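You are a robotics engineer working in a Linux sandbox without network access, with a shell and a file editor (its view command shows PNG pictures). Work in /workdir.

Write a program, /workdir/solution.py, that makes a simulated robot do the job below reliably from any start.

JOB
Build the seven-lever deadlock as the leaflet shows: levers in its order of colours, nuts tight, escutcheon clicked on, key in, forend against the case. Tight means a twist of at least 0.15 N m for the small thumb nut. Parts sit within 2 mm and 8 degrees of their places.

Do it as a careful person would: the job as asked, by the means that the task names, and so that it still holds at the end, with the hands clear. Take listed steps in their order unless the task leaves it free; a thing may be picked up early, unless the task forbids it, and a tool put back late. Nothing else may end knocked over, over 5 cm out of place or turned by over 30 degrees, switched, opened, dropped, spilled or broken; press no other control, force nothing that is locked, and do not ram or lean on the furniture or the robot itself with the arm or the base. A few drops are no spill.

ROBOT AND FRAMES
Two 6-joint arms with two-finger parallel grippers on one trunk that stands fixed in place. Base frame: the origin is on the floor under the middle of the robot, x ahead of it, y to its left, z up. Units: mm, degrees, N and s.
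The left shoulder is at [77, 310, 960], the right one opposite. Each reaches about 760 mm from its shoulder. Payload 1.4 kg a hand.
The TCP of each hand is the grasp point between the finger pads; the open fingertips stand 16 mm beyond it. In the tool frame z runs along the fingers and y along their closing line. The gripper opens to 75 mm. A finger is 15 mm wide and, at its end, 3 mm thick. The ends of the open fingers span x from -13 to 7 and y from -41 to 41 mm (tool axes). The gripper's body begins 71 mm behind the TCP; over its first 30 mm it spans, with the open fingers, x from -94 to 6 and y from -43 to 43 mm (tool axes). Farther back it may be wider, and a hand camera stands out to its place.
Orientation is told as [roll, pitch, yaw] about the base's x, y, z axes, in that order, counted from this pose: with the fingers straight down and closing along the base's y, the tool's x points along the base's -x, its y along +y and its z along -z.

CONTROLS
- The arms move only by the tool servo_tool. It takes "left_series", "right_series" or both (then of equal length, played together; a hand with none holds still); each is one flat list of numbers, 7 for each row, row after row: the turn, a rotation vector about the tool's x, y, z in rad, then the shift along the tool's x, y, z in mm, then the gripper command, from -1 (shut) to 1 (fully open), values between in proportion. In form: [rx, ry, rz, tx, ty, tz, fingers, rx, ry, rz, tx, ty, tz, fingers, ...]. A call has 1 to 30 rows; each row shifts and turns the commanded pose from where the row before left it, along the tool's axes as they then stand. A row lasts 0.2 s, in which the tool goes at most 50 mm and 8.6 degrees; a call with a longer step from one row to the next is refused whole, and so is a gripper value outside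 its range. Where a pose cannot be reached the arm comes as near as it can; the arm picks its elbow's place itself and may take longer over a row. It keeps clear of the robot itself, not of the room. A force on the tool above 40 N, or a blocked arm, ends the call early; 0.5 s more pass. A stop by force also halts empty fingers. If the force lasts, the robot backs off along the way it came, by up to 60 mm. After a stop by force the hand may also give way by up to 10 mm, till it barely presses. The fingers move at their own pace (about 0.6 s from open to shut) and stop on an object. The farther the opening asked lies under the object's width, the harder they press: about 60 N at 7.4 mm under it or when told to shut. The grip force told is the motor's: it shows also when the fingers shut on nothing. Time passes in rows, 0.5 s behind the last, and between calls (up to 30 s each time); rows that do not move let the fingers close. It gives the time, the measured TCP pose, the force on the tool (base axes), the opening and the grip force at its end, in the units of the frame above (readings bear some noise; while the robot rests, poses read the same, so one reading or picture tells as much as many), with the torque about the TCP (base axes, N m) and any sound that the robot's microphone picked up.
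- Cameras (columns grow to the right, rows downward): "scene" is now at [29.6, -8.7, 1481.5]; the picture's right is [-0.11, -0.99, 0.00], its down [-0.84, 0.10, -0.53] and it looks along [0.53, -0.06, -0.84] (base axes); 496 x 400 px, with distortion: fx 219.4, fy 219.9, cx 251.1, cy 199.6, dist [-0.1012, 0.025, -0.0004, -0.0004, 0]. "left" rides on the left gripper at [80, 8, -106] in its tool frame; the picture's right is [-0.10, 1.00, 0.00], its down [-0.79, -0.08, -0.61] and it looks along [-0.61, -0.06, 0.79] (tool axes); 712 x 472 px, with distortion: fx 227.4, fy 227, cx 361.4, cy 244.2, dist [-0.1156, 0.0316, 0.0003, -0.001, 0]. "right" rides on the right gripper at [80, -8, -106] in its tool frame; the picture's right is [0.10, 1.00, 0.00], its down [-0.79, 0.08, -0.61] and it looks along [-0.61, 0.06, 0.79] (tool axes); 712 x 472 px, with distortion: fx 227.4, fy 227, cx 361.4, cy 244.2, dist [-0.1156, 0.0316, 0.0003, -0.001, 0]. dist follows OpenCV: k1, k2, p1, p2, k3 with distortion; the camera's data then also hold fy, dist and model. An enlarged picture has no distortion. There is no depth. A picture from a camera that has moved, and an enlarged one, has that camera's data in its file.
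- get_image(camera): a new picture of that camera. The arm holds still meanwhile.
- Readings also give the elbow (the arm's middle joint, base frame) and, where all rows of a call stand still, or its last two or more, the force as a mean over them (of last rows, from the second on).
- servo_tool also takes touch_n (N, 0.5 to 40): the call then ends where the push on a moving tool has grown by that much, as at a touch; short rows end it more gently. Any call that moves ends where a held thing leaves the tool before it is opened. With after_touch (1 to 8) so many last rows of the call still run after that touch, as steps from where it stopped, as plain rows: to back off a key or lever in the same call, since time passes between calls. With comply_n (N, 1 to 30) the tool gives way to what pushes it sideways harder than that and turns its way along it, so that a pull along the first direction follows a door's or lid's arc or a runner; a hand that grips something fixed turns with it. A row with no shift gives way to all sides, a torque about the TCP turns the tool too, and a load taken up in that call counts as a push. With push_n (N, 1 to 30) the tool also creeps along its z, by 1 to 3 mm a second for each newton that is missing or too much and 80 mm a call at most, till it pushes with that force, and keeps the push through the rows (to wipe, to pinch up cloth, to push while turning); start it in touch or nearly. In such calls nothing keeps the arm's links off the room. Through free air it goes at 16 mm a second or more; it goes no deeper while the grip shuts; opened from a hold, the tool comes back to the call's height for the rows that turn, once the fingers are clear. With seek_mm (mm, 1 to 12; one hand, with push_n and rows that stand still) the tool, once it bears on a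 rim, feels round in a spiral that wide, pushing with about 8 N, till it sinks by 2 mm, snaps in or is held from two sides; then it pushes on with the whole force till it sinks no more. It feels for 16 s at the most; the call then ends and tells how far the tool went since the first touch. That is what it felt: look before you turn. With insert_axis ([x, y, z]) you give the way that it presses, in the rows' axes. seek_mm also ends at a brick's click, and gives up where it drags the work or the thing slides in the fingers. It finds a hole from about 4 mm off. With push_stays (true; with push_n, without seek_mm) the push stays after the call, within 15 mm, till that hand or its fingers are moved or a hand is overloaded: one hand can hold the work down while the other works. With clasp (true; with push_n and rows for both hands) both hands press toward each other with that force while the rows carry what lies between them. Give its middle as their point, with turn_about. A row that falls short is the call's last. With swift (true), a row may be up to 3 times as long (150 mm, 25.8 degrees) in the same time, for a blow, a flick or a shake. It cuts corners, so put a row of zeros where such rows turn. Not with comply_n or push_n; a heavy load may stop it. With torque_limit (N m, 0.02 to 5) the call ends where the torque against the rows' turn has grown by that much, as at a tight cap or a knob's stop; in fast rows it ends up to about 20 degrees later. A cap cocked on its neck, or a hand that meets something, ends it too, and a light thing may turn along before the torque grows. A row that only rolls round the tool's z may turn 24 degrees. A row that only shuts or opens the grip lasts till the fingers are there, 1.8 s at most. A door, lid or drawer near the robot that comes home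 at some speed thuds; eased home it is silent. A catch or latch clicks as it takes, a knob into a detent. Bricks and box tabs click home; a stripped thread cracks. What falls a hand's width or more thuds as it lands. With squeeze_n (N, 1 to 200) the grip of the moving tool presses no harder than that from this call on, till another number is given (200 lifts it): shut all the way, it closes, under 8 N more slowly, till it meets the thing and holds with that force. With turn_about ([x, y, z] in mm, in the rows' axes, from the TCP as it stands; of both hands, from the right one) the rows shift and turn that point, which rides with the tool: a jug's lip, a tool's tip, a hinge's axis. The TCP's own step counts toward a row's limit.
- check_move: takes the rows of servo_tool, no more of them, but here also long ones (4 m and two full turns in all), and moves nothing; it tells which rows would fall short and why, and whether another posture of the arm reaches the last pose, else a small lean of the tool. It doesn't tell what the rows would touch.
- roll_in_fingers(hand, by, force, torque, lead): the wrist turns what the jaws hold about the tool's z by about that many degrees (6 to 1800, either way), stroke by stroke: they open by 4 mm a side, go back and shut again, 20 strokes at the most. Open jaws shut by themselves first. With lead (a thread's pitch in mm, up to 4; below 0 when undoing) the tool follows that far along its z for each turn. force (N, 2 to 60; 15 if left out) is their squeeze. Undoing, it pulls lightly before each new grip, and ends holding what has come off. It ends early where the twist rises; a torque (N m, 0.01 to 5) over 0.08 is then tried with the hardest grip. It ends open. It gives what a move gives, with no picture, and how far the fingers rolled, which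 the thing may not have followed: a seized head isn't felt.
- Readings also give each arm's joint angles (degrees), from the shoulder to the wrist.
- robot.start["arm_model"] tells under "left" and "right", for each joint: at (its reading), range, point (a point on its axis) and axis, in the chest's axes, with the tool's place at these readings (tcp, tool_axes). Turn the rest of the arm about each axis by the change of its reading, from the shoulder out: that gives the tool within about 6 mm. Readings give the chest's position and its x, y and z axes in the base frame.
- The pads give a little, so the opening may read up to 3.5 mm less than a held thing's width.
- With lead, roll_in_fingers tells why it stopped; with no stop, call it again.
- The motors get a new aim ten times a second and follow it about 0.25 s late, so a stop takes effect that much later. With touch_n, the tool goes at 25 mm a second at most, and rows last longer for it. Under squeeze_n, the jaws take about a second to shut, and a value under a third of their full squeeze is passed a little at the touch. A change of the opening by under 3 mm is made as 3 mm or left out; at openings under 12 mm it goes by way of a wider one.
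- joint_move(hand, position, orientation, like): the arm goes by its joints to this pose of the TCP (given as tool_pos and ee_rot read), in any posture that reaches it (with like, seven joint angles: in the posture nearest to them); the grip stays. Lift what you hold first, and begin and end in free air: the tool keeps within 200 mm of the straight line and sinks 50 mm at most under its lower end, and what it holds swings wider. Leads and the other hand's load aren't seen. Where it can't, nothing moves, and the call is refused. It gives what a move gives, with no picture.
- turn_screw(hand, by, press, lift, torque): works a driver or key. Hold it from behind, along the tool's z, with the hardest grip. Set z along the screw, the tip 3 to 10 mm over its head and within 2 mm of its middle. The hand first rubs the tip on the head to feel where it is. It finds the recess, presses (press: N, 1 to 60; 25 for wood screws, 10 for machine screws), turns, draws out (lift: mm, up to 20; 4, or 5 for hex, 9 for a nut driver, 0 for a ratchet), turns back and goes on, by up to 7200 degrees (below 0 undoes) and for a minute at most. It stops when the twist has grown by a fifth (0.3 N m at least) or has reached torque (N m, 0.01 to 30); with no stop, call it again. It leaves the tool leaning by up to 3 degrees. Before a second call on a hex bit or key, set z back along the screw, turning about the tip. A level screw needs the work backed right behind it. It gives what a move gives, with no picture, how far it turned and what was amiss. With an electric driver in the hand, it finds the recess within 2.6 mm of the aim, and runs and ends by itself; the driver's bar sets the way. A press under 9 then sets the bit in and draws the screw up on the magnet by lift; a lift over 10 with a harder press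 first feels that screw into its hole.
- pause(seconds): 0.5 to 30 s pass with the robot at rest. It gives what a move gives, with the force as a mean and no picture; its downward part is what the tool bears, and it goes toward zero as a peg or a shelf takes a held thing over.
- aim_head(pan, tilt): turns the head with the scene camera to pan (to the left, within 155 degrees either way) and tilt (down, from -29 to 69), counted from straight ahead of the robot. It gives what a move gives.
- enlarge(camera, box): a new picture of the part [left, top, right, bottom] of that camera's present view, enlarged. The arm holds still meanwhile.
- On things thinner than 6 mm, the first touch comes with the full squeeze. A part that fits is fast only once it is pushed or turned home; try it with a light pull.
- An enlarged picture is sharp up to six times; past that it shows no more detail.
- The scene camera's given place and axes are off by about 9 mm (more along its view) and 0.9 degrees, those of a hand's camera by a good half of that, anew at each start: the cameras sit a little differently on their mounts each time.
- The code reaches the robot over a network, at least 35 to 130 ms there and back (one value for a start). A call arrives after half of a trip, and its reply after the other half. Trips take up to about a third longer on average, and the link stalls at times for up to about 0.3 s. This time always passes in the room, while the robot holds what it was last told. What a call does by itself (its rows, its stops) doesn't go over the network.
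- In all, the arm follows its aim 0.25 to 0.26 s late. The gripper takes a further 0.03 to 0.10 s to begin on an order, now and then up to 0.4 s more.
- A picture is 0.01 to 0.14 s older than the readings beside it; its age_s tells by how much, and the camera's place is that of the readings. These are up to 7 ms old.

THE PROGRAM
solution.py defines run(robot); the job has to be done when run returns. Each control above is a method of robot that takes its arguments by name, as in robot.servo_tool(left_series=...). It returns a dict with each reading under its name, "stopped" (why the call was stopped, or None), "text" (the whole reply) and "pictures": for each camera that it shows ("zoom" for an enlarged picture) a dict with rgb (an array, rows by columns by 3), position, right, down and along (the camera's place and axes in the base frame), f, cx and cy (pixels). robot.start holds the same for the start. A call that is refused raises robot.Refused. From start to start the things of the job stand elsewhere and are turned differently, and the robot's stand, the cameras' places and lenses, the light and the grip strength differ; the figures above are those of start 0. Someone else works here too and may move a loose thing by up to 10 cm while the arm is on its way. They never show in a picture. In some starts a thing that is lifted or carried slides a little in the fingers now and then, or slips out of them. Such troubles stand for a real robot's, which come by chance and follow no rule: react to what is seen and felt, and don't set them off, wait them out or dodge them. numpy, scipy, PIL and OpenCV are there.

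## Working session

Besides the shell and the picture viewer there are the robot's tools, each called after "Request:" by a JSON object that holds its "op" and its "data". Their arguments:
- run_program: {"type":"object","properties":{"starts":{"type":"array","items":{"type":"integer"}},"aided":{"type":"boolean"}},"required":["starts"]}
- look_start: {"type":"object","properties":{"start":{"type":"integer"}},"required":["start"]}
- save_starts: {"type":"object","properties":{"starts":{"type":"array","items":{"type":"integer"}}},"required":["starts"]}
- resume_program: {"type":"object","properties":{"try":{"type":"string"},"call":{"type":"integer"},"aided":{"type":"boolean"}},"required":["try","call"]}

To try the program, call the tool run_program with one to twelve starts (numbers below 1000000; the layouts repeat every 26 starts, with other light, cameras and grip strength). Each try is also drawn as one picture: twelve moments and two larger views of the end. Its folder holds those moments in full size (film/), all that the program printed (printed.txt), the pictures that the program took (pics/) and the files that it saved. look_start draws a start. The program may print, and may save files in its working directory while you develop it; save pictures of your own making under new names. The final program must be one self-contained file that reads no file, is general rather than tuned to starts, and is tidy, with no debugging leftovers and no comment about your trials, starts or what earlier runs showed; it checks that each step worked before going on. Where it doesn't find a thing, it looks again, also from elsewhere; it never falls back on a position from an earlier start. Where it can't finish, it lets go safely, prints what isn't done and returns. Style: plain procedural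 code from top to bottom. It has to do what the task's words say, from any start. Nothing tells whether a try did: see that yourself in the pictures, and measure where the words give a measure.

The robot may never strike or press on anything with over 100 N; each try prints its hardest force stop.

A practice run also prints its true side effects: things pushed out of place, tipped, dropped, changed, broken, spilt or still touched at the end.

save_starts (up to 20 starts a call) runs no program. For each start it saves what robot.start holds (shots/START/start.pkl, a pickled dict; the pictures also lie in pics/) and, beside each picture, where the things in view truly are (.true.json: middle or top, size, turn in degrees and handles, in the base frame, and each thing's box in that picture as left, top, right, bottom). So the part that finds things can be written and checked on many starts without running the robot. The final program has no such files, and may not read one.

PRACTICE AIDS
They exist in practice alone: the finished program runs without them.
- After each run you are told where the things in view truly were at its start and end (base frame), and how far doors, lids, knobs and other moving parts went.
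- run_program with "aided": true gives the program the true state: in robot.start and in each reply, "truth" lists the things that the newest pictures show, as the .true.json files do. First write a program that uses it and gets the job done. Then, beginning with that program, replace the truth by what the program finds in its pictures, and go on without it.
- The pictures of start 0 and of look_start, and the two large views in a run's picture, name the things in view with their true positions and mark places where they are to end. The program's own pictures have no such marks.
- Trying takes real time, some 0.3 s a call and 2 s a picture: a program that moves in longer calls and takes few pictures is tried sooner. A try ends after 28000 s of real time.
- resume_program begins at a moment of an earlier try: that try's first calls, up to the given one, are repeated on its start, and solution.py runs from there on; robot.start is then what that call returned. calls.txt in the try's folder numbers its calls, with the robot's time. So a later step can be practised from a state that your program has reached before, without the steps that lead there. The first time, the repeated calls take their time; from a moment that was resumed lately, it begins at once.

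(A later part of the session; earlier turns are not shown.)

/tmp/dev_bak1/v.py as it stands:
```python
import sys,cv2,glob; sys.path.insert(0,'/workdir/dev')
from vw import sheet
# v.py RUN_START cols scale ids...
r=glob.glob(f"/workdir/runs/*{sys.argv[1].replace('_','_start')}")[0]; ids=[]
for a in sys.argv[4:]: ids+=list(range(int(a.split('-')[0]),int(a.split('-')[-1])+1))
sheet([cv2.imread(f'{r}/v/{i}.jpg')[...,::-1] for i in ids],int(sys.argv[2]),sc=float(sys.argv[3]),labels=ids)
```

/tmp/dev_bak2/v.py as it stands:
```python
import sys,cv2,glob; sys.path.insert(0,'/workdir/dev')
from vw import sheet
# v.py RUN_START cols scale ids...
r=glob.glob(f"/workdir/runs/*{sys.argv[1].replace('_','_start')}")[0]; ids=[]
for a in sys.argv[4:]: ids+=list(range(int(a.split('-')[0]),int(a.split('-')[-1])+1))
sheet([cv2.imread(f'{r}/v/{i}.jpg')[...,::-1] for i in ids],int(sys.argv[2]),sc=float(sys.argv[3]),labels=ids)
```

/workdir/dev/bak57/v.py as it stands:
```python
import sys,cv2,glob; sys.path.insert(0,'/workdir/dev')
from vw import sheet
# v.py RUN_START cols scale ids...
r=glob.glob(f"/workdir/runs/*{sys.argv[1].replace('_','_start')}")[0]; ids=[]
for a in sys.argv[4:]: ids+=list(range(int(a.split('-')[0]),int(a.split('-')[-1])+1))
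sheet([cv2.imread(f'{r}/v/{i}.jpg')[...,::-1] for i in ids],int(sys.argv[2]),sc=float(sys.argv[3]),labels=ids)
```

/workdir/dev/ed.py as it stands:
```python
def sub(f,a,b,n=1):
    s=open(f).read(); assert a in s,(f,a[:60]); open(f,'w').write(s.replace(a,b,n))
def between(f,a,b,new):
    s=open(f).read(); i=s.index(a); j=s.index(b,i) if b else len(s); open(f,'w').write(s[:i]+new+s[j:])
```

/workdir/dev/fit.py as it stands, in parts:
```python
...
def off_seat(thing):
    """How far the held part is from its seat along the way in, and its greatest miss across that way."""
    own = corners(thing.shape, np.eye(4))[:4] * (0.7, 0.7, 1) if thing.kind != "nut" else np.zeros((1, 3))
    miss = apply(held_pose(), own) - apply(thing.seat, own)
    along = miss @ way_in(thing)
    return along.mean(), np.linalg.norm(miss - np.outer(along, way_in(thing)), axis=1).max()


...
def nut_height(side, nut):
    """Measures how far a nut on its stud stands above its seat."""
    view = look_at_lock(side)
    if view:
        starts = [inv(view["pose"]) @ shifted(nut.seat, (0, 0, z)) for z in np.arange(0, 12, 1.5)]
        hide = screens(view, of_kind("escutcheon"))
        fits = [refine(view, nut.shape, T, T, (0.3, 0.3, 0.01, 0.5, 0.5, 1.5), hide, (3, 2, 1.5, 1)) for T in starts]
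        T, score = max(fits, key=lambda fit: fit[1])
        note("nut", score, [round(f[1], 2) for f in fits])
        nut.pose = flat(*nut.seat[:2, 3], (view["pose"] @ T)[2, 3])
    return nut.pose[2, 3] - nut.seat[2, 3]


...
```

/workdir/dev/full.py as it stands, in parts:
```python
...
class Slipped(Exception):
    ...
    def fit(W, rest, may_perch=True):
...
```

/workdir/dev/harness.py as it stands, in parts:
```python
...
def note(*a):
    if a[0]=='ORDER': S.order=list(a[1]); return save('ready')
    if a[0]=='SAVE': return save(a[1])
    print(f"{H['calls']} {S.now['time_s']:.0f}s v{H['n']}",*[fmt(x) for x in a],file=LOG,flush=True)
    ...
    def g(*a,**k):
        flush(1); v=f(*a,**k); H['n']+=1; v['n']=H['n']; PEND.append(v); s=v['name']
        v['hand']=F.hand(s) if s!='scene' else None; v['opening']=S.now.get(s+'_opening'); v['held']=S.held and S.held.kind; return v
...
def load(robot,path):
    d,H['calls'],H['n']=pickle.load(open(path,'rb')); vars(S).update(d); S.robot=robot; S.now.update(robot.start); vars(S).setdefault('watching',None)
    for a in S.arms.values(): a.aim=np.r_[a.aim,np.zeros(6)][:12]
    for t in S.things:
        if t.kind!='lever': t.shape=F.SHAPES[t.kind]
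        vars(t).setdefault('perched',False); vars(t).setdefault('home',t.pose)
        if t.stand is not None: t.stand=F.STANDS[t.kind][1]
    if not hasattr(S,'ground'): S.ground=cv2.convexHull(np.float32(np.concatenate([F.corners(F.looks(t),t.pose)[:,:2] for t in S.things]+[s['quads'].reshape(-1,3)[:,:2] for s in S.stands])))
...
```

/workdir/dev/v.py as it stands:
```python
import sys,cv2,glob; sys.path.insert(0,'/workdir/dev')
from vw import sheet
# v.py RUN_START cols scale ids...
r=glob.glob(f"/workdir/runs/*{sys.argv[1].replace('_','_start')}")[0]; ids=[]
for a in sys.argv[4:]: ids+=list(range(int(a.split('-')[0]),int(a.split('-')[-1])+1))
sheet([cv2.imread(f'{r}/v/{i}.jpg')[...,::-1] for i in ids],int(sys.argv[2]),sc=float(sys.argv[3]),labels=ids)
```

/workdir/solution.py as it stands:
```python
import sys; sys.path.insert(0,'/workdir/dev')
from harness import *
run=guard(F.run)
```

```bash
cd /workdir; ls runs/062_start90/pics | head -12; ls start0 start0/pics; grep -n "def read_leaflet" -A48 dev/look.py; grep -n "def lever_colour" -A28 dev/*.py | grep -v -e full.py -e safe_ -e old | cut -d- -f3- | head -50
```

```text
000_left.json
000_left.png
000_right.json
000_right.png
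000_scene.json
000_scene.png
007_scene.json
007_scene.png
008_zoom.json
008_zoom.png
009_zoom.json
009_zoom.png
start0:
pics

start0/pics:
000_left.json
000_left.png
000_right.json
000_right.png
000_scene.json
000_scene.png
161:def read_leaflet():
162-    """Finds the leaflet, and gives the colours that it shows for the seven levers, first to last."""
163-    region = [(x, y, z) for x in (450, 1050) for y in (-480, 480) for z in (TABLE, TABLE + 320)]
164-    for least in (0.3, 0.5):
165-        view = look("scene", np.array(region))
166-        T, score = find_sheet(view)
167-        if score < least:
168-            return None
169-        region = corners(SHAPES["leaflet"], view["pose"] @ T, 25)
170-    leaflet = SimpleNamespace(kind="leaflet", shape=SHAPES["leaflet"], stand=None, built=False, seen=T)
171-    leaflet.pose = lay_flat(view["pose"], leaflet, T, TABLE)
172-    S.things.append(leaflet)
173-    lever = np.array([(32.5 + k, 51.5 - 0.33 * k + d, 0) for k in range(-4, 3) for d in (-1, 0, 1)])
174-    return [face_colour(view, T, lever + (PANEL_X + PANEL_W * (k % 6), PANEL_Y + PANEL_H * (2 - k // 6), 0)) for k in range(2, 9)]
175-
176-
177-def find_fingers(side):
178-    """Finds where the hand's camera sits, from its picture of the fingers."""
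179-    arm = S.arms[side]
180-    poses = []
181-    for opening in (75, 45):
182-        shape = fingers(set_jaws(side, opening))
183-        view = look(side, apply(hand(side), [(x, y, z) for x in (-35, 15) for y in (-58, 58) for z in (-25, 25)]))
184-        fits = [search(view, shape, inv(arm.mount) @ flat(z=z), 25, 0, (0.4, 0.4, 0.4, 4, 4, 4)) for z in range(-15, 16, 5)]
185-        poses.append(max(fits, key=lambda fit: fit[1]))
186-    if min(score for _, score in poses) < 0.4:
187-        return False
188-    arm.mount = flat(z=-FINGER_REACH) @ inv(blend(poses[0][0], poses[1][0], 0.5))
189-    return True
190-
191-
192-def viewpoints(side, point, maps, distance=100.0):
193-    """Joint angles at which the hand's camera has the point in view from well above."""
194-    found = []
195-    for yaw in range(-120, 121, 20):
196-        for lean in (0, -20, -40):
197-            T = tool_pose(point, yaw, lean) @ flat(-15 + 0.7 * lean, 0, -distance)
198-            q = inverse(side, T)
199-            if joint_room(q) > 8 and hand_room(maps, T, 75, "wide") > 35:
200-                found.append(q)
201-    return found
202-
203-
204-def look_round(point, radius):
205-    """A hand camera's view of the top within radius of the point, or None where no hand can have one."""
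206-    maps = height_maps()
207-    for distance in (1.2 * radius, 1.2 * radius + 60, 1.2 * radius + 120):
208-        aim = np.array([np.clip(point[0], 250, 700), point[1], TABLE + 20])
209-        options = [(side, q) for side in SIGN for q in viewpoints(side, aim, maps, distance)]

dev/look.py:57:def lever_colour(view, lever):
    """A lever's colour in a view of the scene camera, from the part of it that the robot does not hide."""
    spots = np.array([(x, y, LEVER) for x in (-18, -15, -12, -8, -4, 0, 24, 27) for y in (-5, -2, 2, 5)])
    C = inv(view["pose"])
    shown = ~hidden(apply(C, apply(lever.pose, spots) - (6, 0, 0)), apply(C, ROBOT["quads"]))
    return face_colour(view, C @ lever.pose, spots[shown] if shown.any() else spots[:4])


def colour_gaps(some, others):
    d = np.array(some)[:, None] - np.array(others)
    light = d.mean(2, keepdims=True)
    return ((d - light) ** 2).sum(2) + 0.2 * light[..., 0] ** 2


def overlap(a, b):
    """Whether two things would take the same room on the top."""
    hulls = [cv2.convexHull(corners(t.shape, t.pose)[:, :2].astype(np.float32)) for t in (a, b)]
    return cv2.intersectConvexConvex(*hulls)[0] > 0.25 * min(cv2.contourArea(h) for h in hulls)


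def fit_cut(view, lever, T, spread, hide):
    """Gives a lever that shows at T the belly and gate that fit it best; gives that fit."""
    fit, lever.shape = max(((refine(view, s, T, T, spread, hide, (2.5, 1.5, 1)), s) for s in CUTS), key=lambda fit: fit[0][1])
    return fit


def sightings(view, kind, centre, half, count):
    """Things of a kind that may lie in the view as they were laid out, within half of centre, each with its score."""
    C = inv(view["pose"])
```

```bash
cd /workdir; python3 - <<EOF
import cv2,glob,numpy as np
fs=sorted(glob.glob('runs/062_start90/pics/*zoom.png'))[:8]
print(fs)
ims=[cv2.imread(f) for f in fs]
print([i.shape for i in ims])
a=cv2.resize(ims[1],None,fx=2.6,fy=2.6,interpolation=cv2.INTER_CUBIC)
cv2.imwrite('pics/leaf90.png',a)
EOF
ls runs/062_start90/v | head; cd dev; python3 v.py 62_90 1 1 3 2>&1 | tail -2
```

```text
['runs/062_start90/pics/008_zoom.png', 'runs/062_start90/pics/009_zoom.png', 'runs/062_start90/pics/010_zoom.png', 'runs/062_start90/pics/011_zoom.png', 'runs/062_start90/pics/012_zoom.png', 'runs/062_start90/pics/013_zoom.png', 'runs/062_start90/pics/014_zoom.png', 'runs/062_start90/pics/015_zoom.png']
[(394, 496, 3), (394, 496, 3), (394, 496, 3), (394, 496, 3), (394, 496, 3), (394, 496, 3), (394, 496, 3), (394, 496, 3)]
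1.jpg
1.pkl
10.jpg
10.pkl
100.jpg
100.pkl
101.jpg
101.pkl
102.jpg
102.pkl
```

View /workdir/pics/leaf90.png

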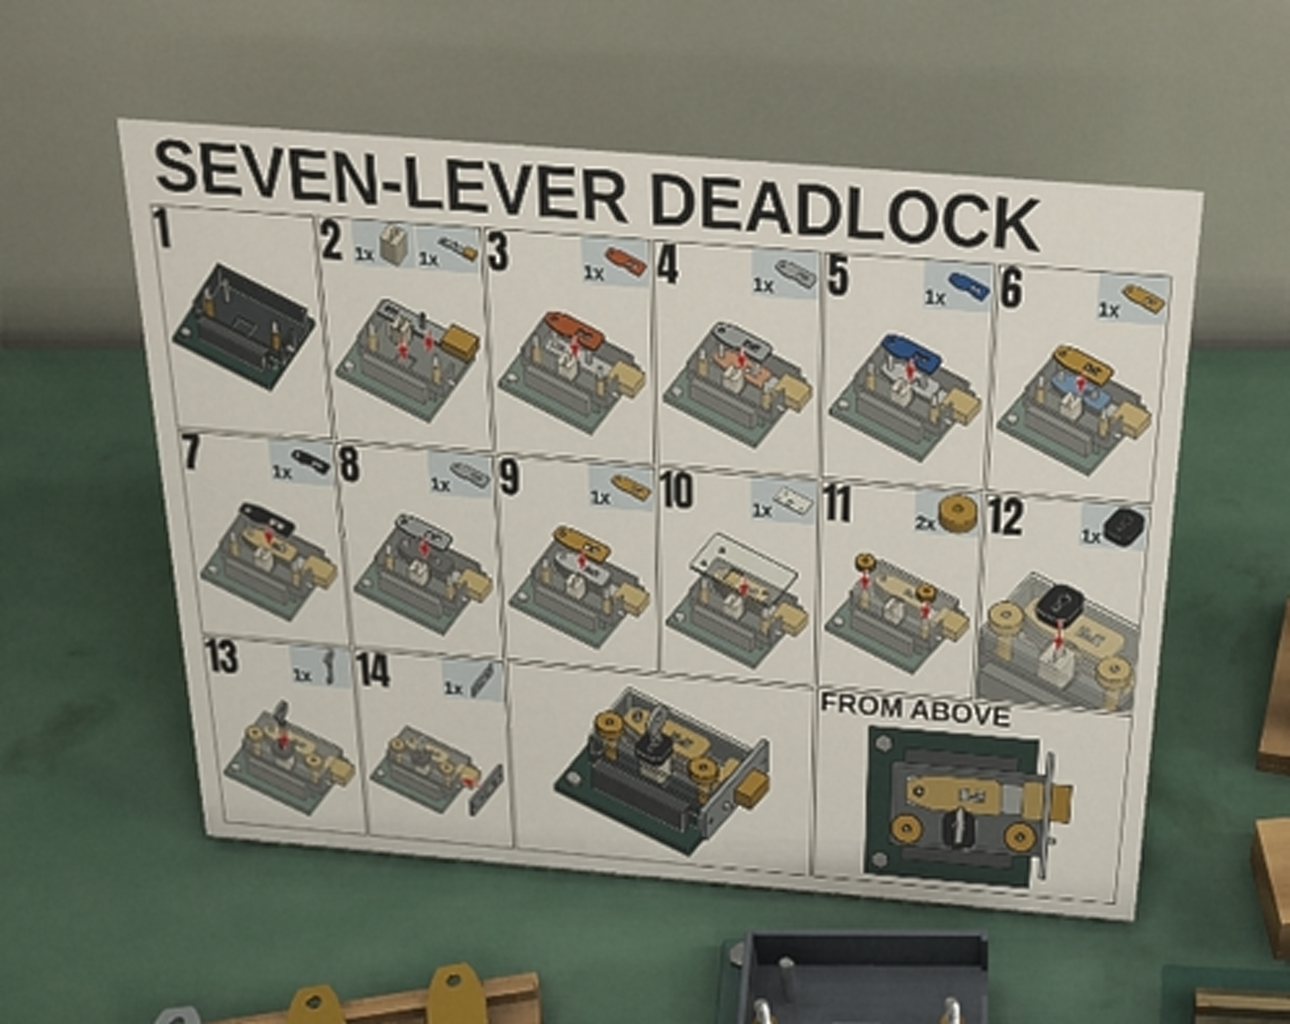

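View /workdir/pics/m.png

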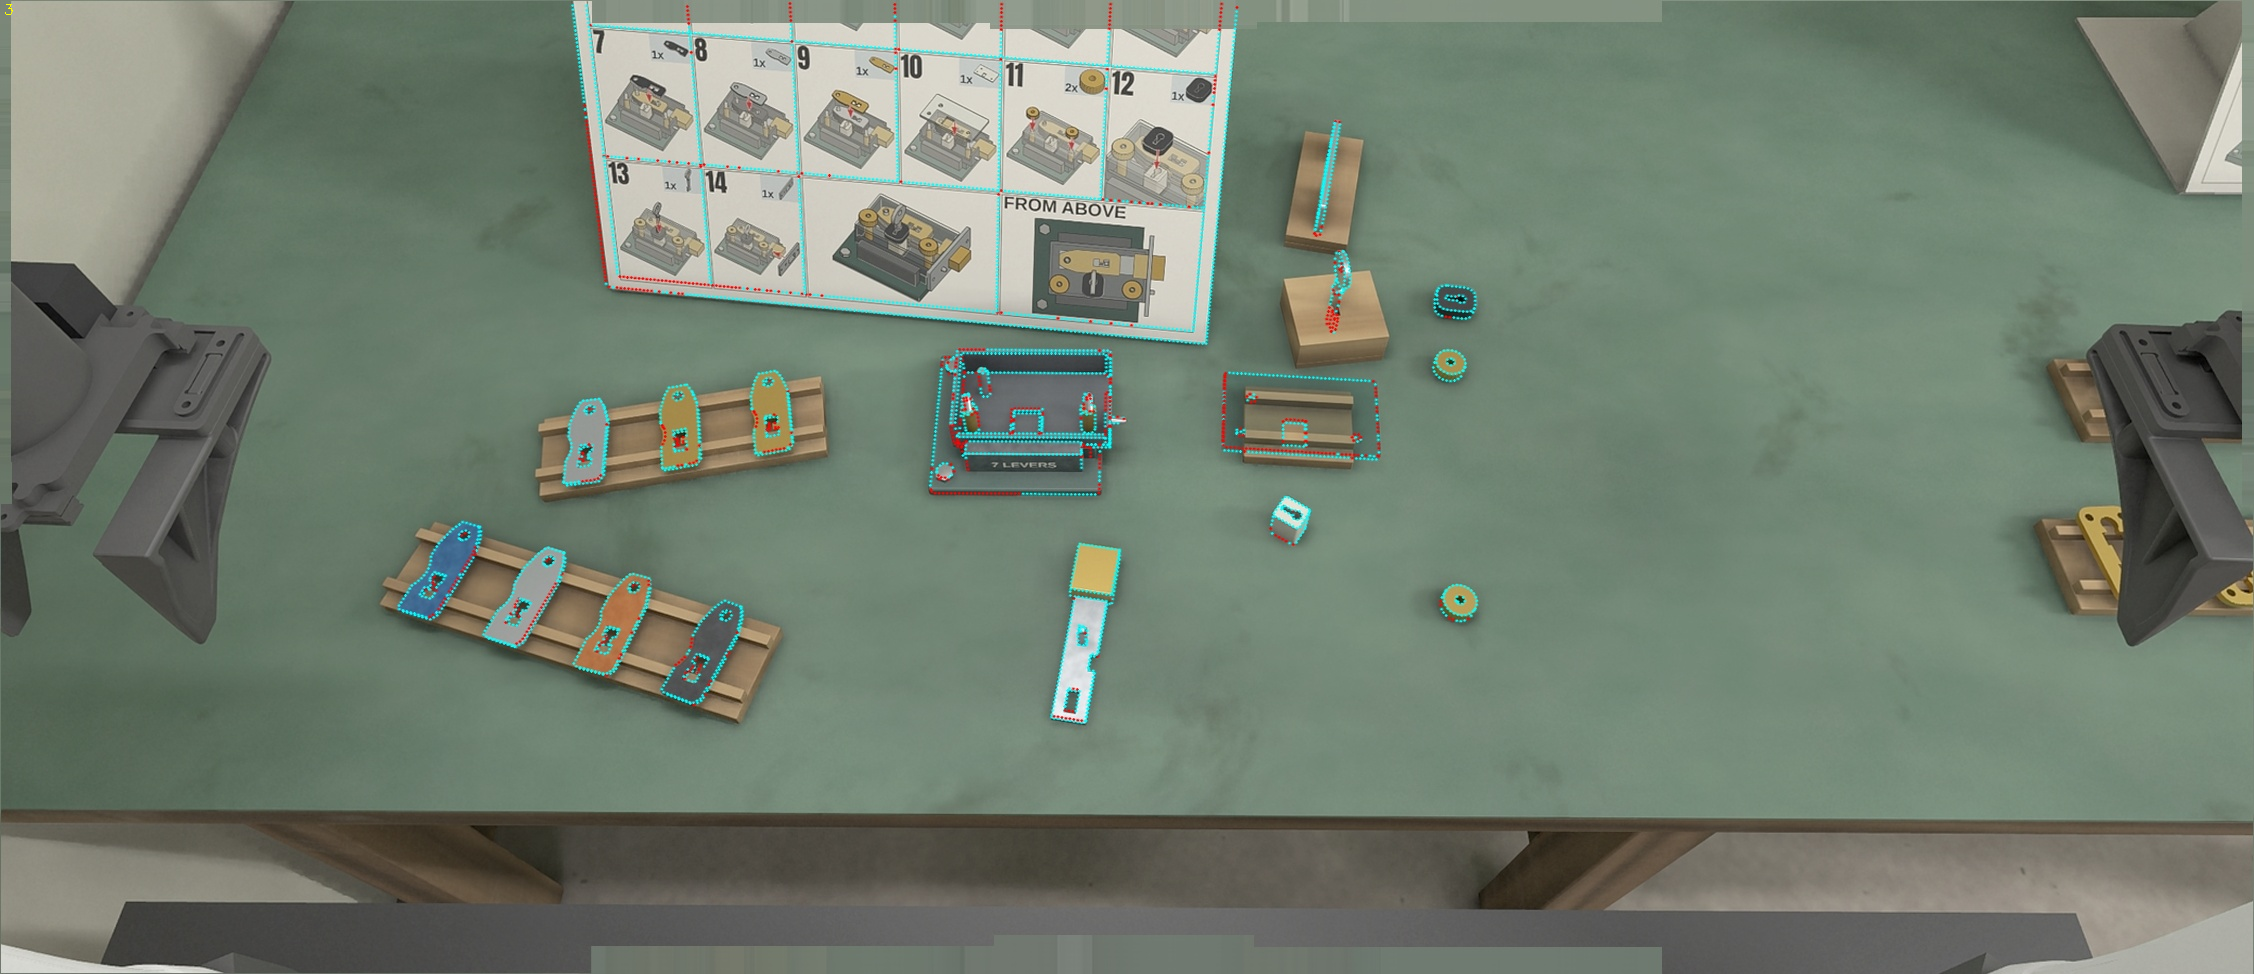

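```bash
cd /workdir/dev; grep -n "CUTS" parts.py; grep -n "def lever" -A14 parts.py; mkdir -p /tmp/w; cd /tmp/w; cat > c.py <<EOF
import sys; sys.path.insert(0,'/workdir/dev')
from harness import *
import glob
for d in sorted(glob.glob('/workdir/runs/062_*'))+sorted(glob.glob('/workdir/runs/059_*')):
    cps=sorted(glob.glob(d+'/cp_*.pkl'),key=lambda s:int(s.split('_')[-1][:-4]))
    D=pickle.load(open(cps[-1],'rb'))[0]
    out=[]
    for t in D['order']:
        if t.kind=='lever':
            k=[i for i,s in enumerate(F.CUTS) if s['ends'].shape==t.shape['ends'].shape and np.allclose(s['ends'],t.shape['ends'])]
            out.append(k)
    L=[t for t in D['order'] if t.kind=='lever']
    print(d[-11:],out,(L[1].colour-L[5].colour)*100,(L[3].colour-L[6].colour)*100, (np.array(D['colours'][1])-D['colours'][5])*100)
EOF
python3 c.py; python3 - <<EOF
import json,glob
f=sorted(glob.glob('/workdir/shots/3/pics/*scene*.true.json')+glob.glob('/workdir/shots/3/*scene*.true.json'))
print(f)
for t in (lambda j: j if isinstance(j,list) else j.get('things',j))(json.load(open(f[0]))):
    if 'lever' in t['name']: print(t)
EOF
```

```text
101:CUTS = [lever_shape(cut) for cut in range(len(BELLIES))]
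107:    "lever": CUTS[2],
34:def lever_shape(cut):
35-    depth, half = BELLIES[cut]
36-    belly = [(5 + half * t, -12 + depth * (1 - t * t)) for t in np.linspace(-1, 1, 7)]
37-    edge = [(-31, 5.8), (-31, -5.8), (-25, -9), (-14, -12), *belly, (30, -12), (31, -10.5), (31, 9), (27, 12), (-14, 12), (-25, 9)]
38-    low, high = 0.95 * (cut - 2) - 2, 0.95 * (cut - 2) + 2
39-    gate = [(3.8, -4), (9.6, -4), (9.6, low), (14, low), (14, -4), (19.8, -4), (19.8, 4), (14, 4), (14, high), (9.6, high), (9.6, 4), (3.8, 4)]
40-    return solid(edge, 0, LEVER, [circle(-23, 0, 6.5), gate])
41-
42-
43-def slide_shape():
44-    tail = [(-53.5, -10), (-22.6, -10), (-22.6, -6), (-12.3, -6), (-12.3, -10), (22.75, -10), (22.75, 10), (-53.5, 10)]
45-    stump = [(z, rect(-5.5 - r, -5.5 + r, -r, r)) for z, r in ((TAIL, 2.43), (20.8, 2.43), (22.4, 1.45))]
46-    return join(solid(tail, 0, TAIL, [rect(-49, -35.45, -3.5, 3.5)]), loft(stump), block(22.75, 53.5, -12.85, 12.85, 0, 13.3))
47-
48-
062_start86 [[2], [1], [3], [0], [4], [1], [0]] [18.  17.4 20.5] [1.9 2.9 2.9] [3.2 2.6 2.9]
062_start87 [[2], [1], [3], [0], [4], [1], [0]] [20.3 20.3 22. ] [-3.7 -4.  -3.8] [-0.7  1.4  2.2]
062_start88 [[2], [1], [3], [0], [4], [1], [0]] [22.5 20.9 23.4] [5.3 5.2 5.1] [5.7 4.7 6.5]
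062_start89 [[2], [1], [3], [0], [4], [1], [0]] [17.3 17.  18.2] [-3.8 -4.3 -4.3] [1.7 1.1 1.7]
062_start90 [[2], [1], [3], [0], [4], [1], [0]] [6.1 5.9 6.1] [2.7 3.4 4.7] [7.  7.6 7.2]
062_start91 [[2], [1], [3], [0], [4], [1], [0]] [15.  14.7 16.2] [-3.1 -3.9 -4.4] [2.3 1.5 0.8]
062_start92 [[2], [1], [3], [0], [4], [1], [0]] [13.1 13.2 14.6] [4.2 4.1 4.2] [6.8 7.1 8.4]
062_start93 [[2], [1], [3], [0], [4], [1], [0]] [10.  10.  12.2] [-2.8 -2.1 -4.5] [3.6 3.3 3.3]
062_start94 [[2], [1], [3], [0], [4], [1], [0]] [35.2 33.5 35.4] [-5.5 -4.9 -6.9] [3.7 4.1 3.5]
062_start95 [[2], [1], [3], [0], [4], [1], [0]] [ 9.8  9.1 10.1] [4.9 5.2 5.7] [2.1 2.  1.4]
062_start96 [[2], [1], [3], [0], [4], [1], [0]] [1.7 1.5 1.4] [2.9 2.9 2.6] [4.6 4.9 4.8]
062_start97 [[2], [1], [3], [0], [4], [1], [0]] [18.6 17.5 19.7] [-3.8 -3.3 -4.8] [3.1 3.2 3.6]
059_start29 [[2], [1], [3], [0], [4], [1], [0]] [31.6 31.3 34.6] [3.8 4.8 5.3] [5.4 5.4 5.8]
059_start61 [[2], [1], [3], [0], [4], [1], [0]] [14.2 15.2 18.2] [-3.3 -2.9 -4.2] [1.6 1.5 0.8]
059_start69 [[2], [1], [3], [0], [4], [1], [0]] [-9.6 -9.  -9.5] [-4.9 -5.4 -4.3] [ 0.   0.  -0.8]
059_start70 [[2], [1], [3], [0], [4], [1], [0]] [3.1 2.7 2.8] [2.5 3.1 4.1] [3.9 3.9 3.6]
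059_start71 [[2], [1], [3], [0], [4], [1], [0]] [15.2 14.7 17.2] [3.5 3.5 4. ] [4.4 4.3 3.8]
059_start78 [[2], [1], [3], [0], [4], [1], [0]] [3.7 4.4 4.3] [3.6 4.5 4.2] [4.5 5.9 4.8]
059_start79 [[2], [1], [3], [0], [4], [1], [0]] [19.9 19.3 22.6] [-5.2 -5.3 -6.3] [1.3 1.8 3. ]
059_start81 [[2], [1], [3], [0], [4], [1], [0]] [28.7 29.2 32.1] [3.5 4.1 3.8] [2.7 4.1 4.5]
059_start82 [[2], [1], [3], [0], [4], [1], [0]] [8.1 7.8 8.5] [3.3 3.3 2.8] [1.3 1.9 2.7]
059_start83 [[2], [1], [3], [0], [4], [1], [0]] [2.5 2.9 1.3] [4.3 4.7 4.1] [5.1 5.2 4.7]
059_start84 [[2], [1], [3], [0], [4], [1], [0]] [ 9.1  9.4 10.3] [4.1 4.4 5.7] [6.1 6.5 6.1]
059_start85 [[2], [1], [3], [0], [4], [1], [0]] [1.6 0.7 1.1] [2.8 2.9 1.8] [4.4 3.4 4.1]
['/workdir/shots/3/pics/000_scene.true.json']
{'name': 'deadlock lever', 'centre': [219.0, 117.0, 759.0], 'size': [62.0, 24.0, 3.0], 'yaw': 163.0, 'tilt': 0, 'foot_top_z': [758.0, 761.0], 'box': [204, 224, 217, 244]}
{'name': 'deadlock lever', 'centre': [459.0, 173.0, 759.0], 'size': [62.0, 24.0, 3.0], 'yaw': -164.0, 'tilt': 0, 'foot_top_z': [758.0, 761.0], 'box': [194, 161, 202, 176]}
{'name': 'deadlock lever', 'centre': [257.0, 226.0, 759.0], 'size': [62.0, 24.0, 3.0], 'yaw': 162.0, 'tilt': 0, 'foot_top_z': [758.0, 761.0], 'box': [171, 214, 184, 233]}
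{'name': 'deadlock lever', 'centre': [496.0, 63.0, 759.0], 'size': [62.0, 24.0, 3.0], 'yaw': -159.0, 'tilt': 0, 'foot_top_z': [758.0, 761.0]}
{'name': 'deadlock lever', 'centre': [200.0, 62.0, 759.0], 'size': [62.0, 24.0, 3.0], 'yaw': 158.0, 'tilt': 0, 'foot_top_z': [758.0, 761.0], 'box': [222, 229, 235, 245]}
{'name': 'deadlock lever', 'centre': [238.0, 171.0, 759.0], 'size': [62.0, 24.0, 3.0], 'yaw': 162.0, 'tilt': 0, 'foot_top_z': [758.0, 761.0], 'box': [187, 219, 200, 238]}
{'name': 'deadlock lever', 'centre': [478.0, 118.0, 759.0], 'size': [62.0, 24.0, 3.0], 'yaw': -159.0, 'tilt': 0, 'foot_top_z': [758.0, 761.0]}
```

```bash
cd /workdir/dev; cat final.py; python3 final.py; cd ..; wc solution.py; python3 - <<'EOF'
import ast,re,collections
src=open('/workdir/solution.py').read(); tree=ast.parse(src)
used=collections.Counter(n.id for n in ast.walk(tree) if isinstance(n,ast.Name) and isinstance(n.ctx,ast.Load))
top=[]
for n in tree.body:
    if isinstance(n,(ast.FunctionDef,ast.ClassDef)): top.append(n.name)
    elif isinstance(n,ast.Assign): top+= [m.id for t in n.targets for m in ast.walk(t) if isinstance(m,ast.Name) and isinstance(m.ctx,ast.Store)]
    elif isinstance(n,(ast.Import,ast.ImportFrom)): top+=[(a.asname or a.name) for a in n.names]
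print('unused',[t for t in top if not used[t]]); print('dups',[t for t,c in collections.Counter(top).items() if c>1])
import builtins
for f in ast.walk(tree):
    if isinstance(f,ast.FunctionDef):
        st={m.id for m in ast.walk(f) if isinstance(m,ast.Name) and isinstance(m.ctx,ast.Store)}|{a.arg for a in ast.walk(f) if isinstance(a,ast.arg)}
        ld={m.id for m in ast.walk(f) if isinstance(m,ast.Name) and isinstance(m.ctx,ast.Load)}
        un=st-ld-{'_'}
        if un: print(f.name,'unused local',un)
        if f in tree.body:
            inner={g.name for g in ast.walk(f) if isinstance(g,ast.FunctionDef)}|{h.name for h in ast.walk(f) if isinstance(h,ast.ExceptHandler)}
            und=ld-st-set(top)-set(dir(builtins))-inner
            if und: print(f.name,'UNDEFINED',und)
print('long',sum(len(l)>150 for l in src.split('\n')),max(map(len,src.split('\n'))))
EOF
grep -nE "truth|open\(|pickle|note\(|print\(|TODO|debug|time\.|start [0-9]|trial|earlier" solution.py; sed -n 1,40p solution.py; grep -n "# -----" solution.py
```

```text
# writes the self-contained program
import re,subprocess,sys
subprocess.run([sys.executable,'/workdir/dev/build.py'])
s=''.join(l for l in open('/workdir/dev/full.py') if not l.lstrip().startswith('note('))
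assert 'note(' not in s and 'nutyaw' not in s
compile(s,'x','exec'); open(sys.argv[1] if len(sys.argv)>1 else '/workdir/solution.py','w').write(s); print(s.count('\n'))
2431 lines
2401
  2401  16891 119013 solution.py
unused ['run']
dups []
sink unused local {'miss'}
nut_height unused local {'score'}
long 1 156
2378:    print(f"Stopped: {why}. Not done: {undone}.")
2384:        print("The hands could not be taken clear.")
2399:        print("The deadlock is built.")
"""Builds the seven-lever deadlock as its leaflet shows.

Things are found by fitting their shapes to the edges in the cameras' pictures. The arms' errors are learnt
from pictures of the case, and each part is lined up with its place by the camera of the hand that holds it.
"""
from itertools import product
from types import SimpleNamespace

import cv2
import numpy as np
from scipy.optimize import least_squares, linear_sum_assignment
from scipy.spatial.transform import Rotation


# ---------------------------------------------------------------- poses
FINGERS_DOWN = np.diag([-1.0, 1.0, -1.0])


def pose(p=(0, 0, 0), R=None):
    T = np.eye(4)
    T[:3, 3] = p
    if R is not None:
        T[:3, :3] = R
    return T


def rot(v):
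    """Rotation matrix of a rotation vector in degrees."""
    return cv2.Rodrigues(np.radians(np.array(v, float)))[0]


def rotvec(R):
    return np.degrees(Rotation.from_matrix(R).as_rotvec())


def flat(x=0.0, y=0.0, z=0.0, yaw=0.0):
    return pose((x, y, z), rot((0, 0, yaw)))


def inv(T):
15:# ---------------------------------------------------------------- poses
73:# ---------------------------------------------------------------- arm kinematics
142:# ---------------------------------------------------------------- solid shapes
237:# ---------------------------------------------------------------- the kit
390:# ---------------------------------------------------------------- fitting shapes to pictures
616:# ---------------------------------------------------------------- working the robot
816:# ---------------------------------------------------------------- room for the hands
993:# ---------------------------------------------------------------- finding things
1571:# ---------------------------------------------------------------- choosing a grip and picking up
1933:# ---------------------------------------------------------------- putting parts in
2231:# ---------------------------------------------------------------- the nuts
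2315:# ---------------------------------------------------------------- the job
```

```bash
cd /workdir/dev; sed -n 1,312p fit.py
```

```text
from grasp import *

# ---------------------------------------------------------------- putting parts in
# For each kind: where the fingertips push it home, their opening, the part's axis that they close along, and the force.
PUSHES = {
    "guide": ((0, 0, 22.5), 8, 0, 6),
    "slide": ((8, 0, TAIL), 0, 1, 6),
    "lever": ((-6, 0, LEVER), 0, 1, 6),
    "cover": ((0, 8, COVER), 0, 1, 6),
    "escutcheon": ((0, 0, 12), 11, 0, 30),
    "key": ((0, 0, 70), 0, 1, 5),
    "forend": ((2, 0, 28), 0, 1, 6),
}


def off_seat(thing):
    """How far the held part is from its seat along the way in, and its greatest miss across that way."""
    own = corners(thing.shape, np.eye(4))[:4] * (0.7, 0.7, 1) if thing.kind != "nut" else np.zeros((1, 3))
    miss = apply(held_pose(), own) - apply(thing.seat, own)
    along = miss @ way_in(thing)
    return along.mean(), np.linalg.norm(miss - np.outer(along, way_in(thing)), axis=1).max()


def hand_for(thing, distance):
    """The hand's pose that has the held part so far from its seat."""
    return shifted(thing.seat, way_in(thing) * distance) @ inv(S.in_hand)


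def post_watcher(side):
    """Takes the other hand to where its camera sees the held part from the side, well clear of the hand that holds it."""
    other, maps = "left" if side == "right" else "right", height_maps()
    mount = S.arms[other].mount
    spots = apply(held_pose(), surface(S.held.shape["quads"], 5.0))
    middle, options = spots.mean(0), []
    around = middle + np.mgrid[-50:51:25, -50:51:25, -40:41:20].reshape(3, -1).T
    quads, own = screens({"name": other, "pose": np.eye(4)}, near(middle)), apply(inv(mount), fingers(75)["quads"])
    for x, y, z in product(range(220, 601, 60), middle[1] + SIGN[other] * np.array([280, 340]), TABLE + np.array([140, 200, 260])):
        for aside, lean in product((-30, -15, 0, 15, 30), (-40, -25, -10)):
            T = tool_pose((x, y, z), np.degrees(np.arctan2(middle[1] - y, middle[0] - x)) + aside, lean)
            C = inv(T @ mount)
            _, down, depth = apply(C, middle)
            if down < 0.2 * depth and abs(y) < 520 and reach_cost(other, [T]) + trunk_cost(other, T, 75) < 2:
                if hidden(apply(C, around), own).mean() < 0.03 and hand_room(maps, T, 75, "wide") > 40:
                    a, b = (P[:3, 3] - middle for P in (T @ mount, camera(side)))
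                    shown = 1 - hidden(apply(C, spots), apply(C, quads)).mean()
                    options.append((shown * np.linalg.norm(np.cross(a, b)) / (a @ a), T))
    if options:
        note("watch", other, len(options), max(options, key=lambda option: option[0]))
        S.arms[other].opening, S.watching = 75.0, other
        go_over(other, max(options, key=lambda option: option[0])[1], 30)


def sight_held():
    """Measures where the hand and its part truly are; False where the pictures do not tell."""
    views = [look_at_lock(side) for side in (S.working, S.watching) if side]
    return bool(views[0] and find_in_hand([view for view in views if view]))


def peck(side, thing, aim, depth):
    """Brings the held part up to its way in, always from the same side, and on to depth before aim; gives the arm's miss."""
    def at(distance):
        return inverse(side, shifted(aim, way_in(thing) * distance) @ inv(S.in_hand))

    start, entry = at(thing.clear + 4.5), at(thing.clear)
    aside = np.where(start - entry < -0.05, -1, 1) * (0.4, 0, 0, 0, 0.3, 1.0)
    goals = [start + aside * s for s in (0, 0.5, 1, 1, 0.5, 0, 0)]
    glide(side, goals + [at(d) for d in np.linspace(thing.clear + 4.5, depth, 8)[1:]], free=False)
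    return held_pose()


def feed_in(side, thing, goal):
    """Tries the held part at its way in till it enters, each time where the tries so far make that likeliest."""
    lead, turn, way = np.zeros(3), 0.0, way_in(thing)
    across = np.delete(thing.seat[:3, :3], 0 if thing.kind == "forend" else 2, 1)
    sight = across.T @ (thing.seat - camera(side))[:3, 3]
    sight /= np.linalg.norm(sight)
    places = np.mgrid[-3:3.1:0.2, -3:3.1:0.2].reshape(2, -1).T
    odds = np.exp(-np.hypot(places @ sight / (0.6 if S.watching else 1.2), places @ (sight[1], -sight[0]) / 0.4))
    unseen, top = 0, height_maps()["tight"]
    for k in range(14 if S.watching else 7):
        if headroom(top, bulk(hand_for(thing, thing.clear - 6), S.width)) < -4:
            return False
        place = thing.seat[:3, 3] + across @ places[odds.argmax()]
        depth = max(thing.clear - 6, goal - 1.5 if goal > 2.5 else -4) if k else thing.clear + 2
        P = peck(side, thing, pose(place + lead, rot(way * turn) @ thing.seat[:3, :3]), depth)
        miss = P[:3, 3] - place
        gain = 0.8 if k < 3 else 0.5
        lead = np.clip(lead - gain * (miss - way * (miss @ way if k else depth)), -6, 6)
        turn = np.clip(turn - gain * rotvec(P[:3, :3] @ thing.seat[:3, :3].T) @ way, -3, 3)
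        unseen = 0 if sight_held() else unseen + 1
        distance, miss = off_seat(thing)
        note("peck", k, distance - thing.clear, inv(thing.seat) @ held_pose())
        if unseen == 3 or miss > 12:
            return False
        if k and distance < thing.clear - 1.4 and miss < 4:
            return True
        if k and distance > thing.clear + 1.2:
            lead -= way
        elif k:
            stalled = across.T @ (held_pose() - thing.seat)[:3, 3]
            odds *= 1 - 0.85 * np.exp(-((places - stalled) ** 2).sum(1) / (0.4 if thing.kind == "escutcheon" else 0.7))
            odds *= np.exp(0.3 / k ** 2 * (thing.clear - distance) * (places @ sight))
    return False


def wiggle(side, thing, start, end, radius):
    """Takes the held part from start to end along its way in, circling and twisting a little so that it finds its fit."""
    rows = 28 if radius else 6
    across = np.delete(thing.seat[:3, :3], 0 if thing.kind == "forend" else 2, 1)
    stop = thing.seat[:3, 0] * 3.0 * (thing.kind == "slide")
    goals = []
    for k in range(1, rows + 1):
        size = radius * min(k / 22, (rows - k) / 3, 1)
        centre = thing.seat[:3, 3] + stop + way_in(thing) * (start + (end - start) * min(k / 5, 1))
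        P = pose(centre + size * across @ (np.cos(k * 0.9), np.sin(k * 0.9)), rot(way_in(thing) * 0.6 * size * np.sin(k * 0.55)) @ thing.seat[:3, :3])
        goals.append(inverse(side, P @ inv(S.in_hand)))
    return glide(side, goals, free=False)


def sink(side, thing, goal):
    """Lowers the held part under a light push till it is no farther than goal from its seat; False where it sticks."""
    stalls, after = 0, off_seat(thing)[0]
    while after > goal + 1.2:
        if stalls and after < goal + (3.5 if thing.kind == "lever" else 2):
            break
        if stalls == 3:
            return False
        before = after
        wiggle(side, thing, before, max(before - 9, goal - (1 if thing.kind in SHORT else 4)), (0, 3, 6)[stalls])
        after, miss = off_seat(thing)
        note("sink", stalls, before, after, miss, S.now[side + "_wrist_force"])
        stalls = 0 if after < before - 4 else stalls + 1
    return True


def press(side, force, point):
    """Leans on what the hand touches at the point with a force (N), then eases off."""
    start, load = hand(side), load_angles(side, force, point)
    goal = inverse(side, shifted(start, 3 * force / np.linalg.norm(force)))
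    if glide(side, [goal] * 20, False, np.outer(np.r_[np.linspace(0, 1, 17), 1, 1, 1], load)):
        note("press", force, S.now[side + "_wrist_force"], (hand(side) - start)[:3, 3], S.clicks)
        glide(side, [goal] * 8, False, np.outer(1 - eased(8), load))


def push_home(thing, distance, harder=0.0):
    """Pushes a part that is so far from its seat home with the fingertips; gives the hand that did it."""
    spot, opening, axis, force = PUSHES[thing.kind]
    way = -way_in(thing)
    point = apply(thing.seat, spot) - distance * way
    maps, options = height_maps(thing), []
    for side in SIGN:
        for yaw in yaw_of(thing.seat) + np.arange(0, 360, 15):
            for lean in LEANS:
                T = tool_pose((0, 0, 0), yaw, lean)
                tips = apply(T, both_sides(FINGER_POINTS, opening))
                tips = tips[tips[:, 2] < tips[:, 2].min() + 14]
                first = tips[tips @ way > (tips @ way).max() - 0.3].mean(0)
                T = shifted(T, point - first - 6 * way)
                end = shifted(T, way * (distance + 6))
                cost = reach_cost(side, (T, shifted(T, (0, 0, 25)), end))
                if cost < np.inf and first[2] < tips[:, 2].min() + 5 and min(hand_room(maps, P, opening, "tight") for P in (T, end)) > -0.5:
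                    askew = np.linalg.norm(np.cross(T[:3, 1], thing.seat[:3, axis]))
                    options.append((cost + lean_cost(lean) + 3 * askew + 2 * (side != S.working), side, T))
    if not options:
        raise Stuck(f"no fingertip reaches the {thing.kind} to push it home")
    _, side, T = min(options, key=lambda option: option[0])
    note("push", side, T)
    S.arms[side].opening = float(opening)
    travel(side, shifted(T, (0, 0, 20)))
    look_at_lock(side)
    move(side, T, 4, within=1.2)
    glide(side, line(side, T, shifted(T, way * (distance + 6)), 1.5), free=False)
    press(side, (force + harder) * way, point)
    move(side, T, 3)
    move(side, shifted(T, (0, 0, 30)), 5)
    return side


def lever_missing(view, lever):
    """Whether the topmost lever on the pivot lies below this one's seat."""
    seat, hide = inv(view["pose"]) @ lever.seat, screens(view, [t for t in near(lever.seat[:3, 3]) if t.kind != "lever"])
    fits = [refine(view, lever.shape, T, T, (0.2, 0.2, 2, 0.3, 0.3, 3), hide, (4, 2.5, 1.5, 1)) for T in (seat, seat @ flat(z=-LEVER))]
    return (inv(seat) @ max(fits, key=lambda fit: fit[1])[0])[2, 3] < -1.5


def measure_seated(side, thing):
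    """Looks at a part in the lock; gives its pose in its seat's frame, or None where it does not show there."""
    set_jaws(side, 75)
    view = look_at_lock(side, thing)
    if view is None:
        return None
    guess, hide = inv(view["pose"]) @ thing.seat, screens(view, near(thing.seat[:3, 3], thing))
    starts = [guess @ pose(inv(thing.seat)[:3, :3] @ way_in(thing) * d) for d in np.arange(0, thing.clear + 3, 2.5)]
    starts += [guess @ pose(R=rot((*tilt, 0))) for tilt in product((-2, 0, 2), repeat=2) if thing.kind == "key"]
    fits = [refine(view, looks(thing), T, T, (2, 2, 2, 1, 1, 1.5), hide, (4, 2.5, 1.5, 1)) for T in starts]
    T, score = max(fits, key=lambda fit: fit[1] + 0.05 * (fit is fits[0]))
    note("seated", thing, score, fits[0][1], inv(guess) @ T)
    found = inv(guess) @ T
    if thing.kind == "lever" and found[2, 3] < 0 and lever_missing(view, thing):
        return None
    return found if score > (0.33 if thing.kind in ("cover", "key") else 0.44) else None


def look_again(thing):
    """Measures a part in the lock from other sides; gives the hand and what measure_seated gives."""
    maps, tried = height_maps(), [joints(S.working)]
    options = [(side, q) for side in SIGN for q in viewpoints(side, thing.seat[:3, 3], maps, 85)]
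    for _ in range(min(2, len(options))):
        side, q = max(options, key=lambda option: min(abs(option[1][5] - seen[5]) for seen in tried) + 100 * (option[0] == S.working))
        tried.append(q)
        travel(side, forward(side, q))
        found = measure_seated(side, thing)
        if found is not None:
            return side, found
    return S.working, None


def see_home(side, thing, clicks):
    """Checks that a part that was let go sits in its place, and pushes it where it does not; False where it has to be taken again."""
    for pushes in range(4):
        found = measure_seated(side, thing)
        if found is None:
            side, found = look_again(thing)
        if found is None:
            find_again(thing)
            return False
        thing.pose, thing.perched = thing.seat @ found, True
        high = (thing.pose - thing.seat)[:3, 3] @ way_in(thing)
        aside = np.linalg.norm((thing.pose - thing.seat)[:3, 3] - high * way_in(thing))
        fast = thing.kind != "escutcheon" or S.clicks > clicks and pushes > 0
        if thing.kind == "nut":
            return high < 10 and aside < 3
        if aside > 3 or pushes == 3:
            break
        if high < 1.7 and gap(thing.pose, thing.seat)[1] < 4.5 and fast:
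            return True
        side = push_home(thing, max(high, 0), 3 * pushes)
    return aside < 3 and high < 2.4 and fast


def put_in(side, thing, width):
    """Takes the held part to its seat and lets it go there; False where it does not go in."""
    maps = height_maps()
    travel(side, shifted(hand_for(thing, thing.clear + 4), (0, 0, 6)))
    for attempt in range(4 if thing.kind in ON_EDGE else 3):
        if not S.watching and (attempt or thing.kind in ("escutcheon", *ON_EDGE)):
            post_watcher(side)
        sight_held()
        goal = 5.0 if thing.kind == "nut" else SHORT.get(thing.kind) or release_height(maps, hand_for(thing, 0), width)
        if feed_in(side, thing, goal) and sink(side, thing, goal):
            note("before release", goal, off_seat(thing))
            let_go(side, maps, thing.clear - 2.8 - off_seat(thing)[0], BACK_OFF * (thing.kind == "key" and width > 5))
            return True
        move(side, shifted(hand(side), way_in(thing) * (thing.clear + 5 - off_seat(thing)[0])), 3)
    return False


def after_slip(side, thing):
    """Takes the empty hand clear; True where the part fell right at its seat, else it is looked for."""
    thing.pose, S.held = held_pose(), None
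    note("SLIPPED", thing, thing.pose)
    glide(side, [joints(side)], free=False)
    set_jaws(side, S.width + 4)
    move(side, shifted(hand(side), (0, 0, 35)), 4)
    if np.linalg.norm((thing.pose - thing.seat)[:2, 3]) < (12 if thing.kind == "forend" else 5):
        return True
    find_again(thing)
    return False


def install(thing):
    """Fetches a part and puts it in, by way of the bare top where it has to be turned over or taken anew."""
    failures = nudges = 0
    for _ in range(24):
        plan = plan_for(thing)
        if plan is None:
            nudges += 1
            if nudges > 5:
                raise Stuck(f"no hand can take the {thing.kind} to its place")
            if thing.stand is None:
                nudge(thing)
            find_again(thing)
            continue
        side, clicks = plan.side, S.clicks
        note("plan", thing, side, plan.grip.pose, plan.here, plan.there, plan.opening, plan.spot)
        try:
            if not pick(thing, plan):
                continue
            if plan.spot is not None:
                set_down(side, plan.spot)
                continue
            thing.seat = plan.seat
            if not put_in(side, thing, plan.grip.width):
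                failures += 1
                if failures == 3:
                    raise Stuck(f"the {thing.kind} does not go in")
                set_down(side)
                continue
            if thing.kind in SHORT:
                side = push_home(thing, SHORT[thing.kind])
        except Slipped:
            if not after_slip(side, thing):
                continue
        if see_home(side, thing, clicks):
            thing.pose, thing.built = shifted(thing.seat, (0, 0, 5.0 * (thing.kind == "nut"))), True
            return
    raise Stuck(f"the {thing.kind} cannot be taken")


# ---------------------------------------------------------------- the nuts
STROKE_STEP = 7.5
```

```bash
cd /workdir/dev; cat > e.py <<'EOF'
from ed import *
sub('fit.py','''        after, miss = off_seat(thing)
        note("sink", stalls, before, after, miss, S''','''        after = off_seat(thing)[0]
        note("sink", stalls, before, after, off_seat(thing)[1], S''')
sub('fit.py','''        T, score = max(fits, key=lambda fit: fit[1])
        note("nut", score, [round''','''        T = max(fits, key=lambda fit: fit[1])[0]
        note("nut", [round''')
EOF
python3 e.py; python3 final.py; awk 'length>150{print FILENAME": "FNR": "$0}' ../solution.py; cp ../solution.py final_063.py
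```

```text
2431 lines
2401
../solution.py: 999: TILTS = [(0, 0), *product([0], (-15, 15, -30, 30)), *product((-22, 22, -42, 42), [0]), *product((-20, 20), repeat=2)]    # of a part that leans on something
```

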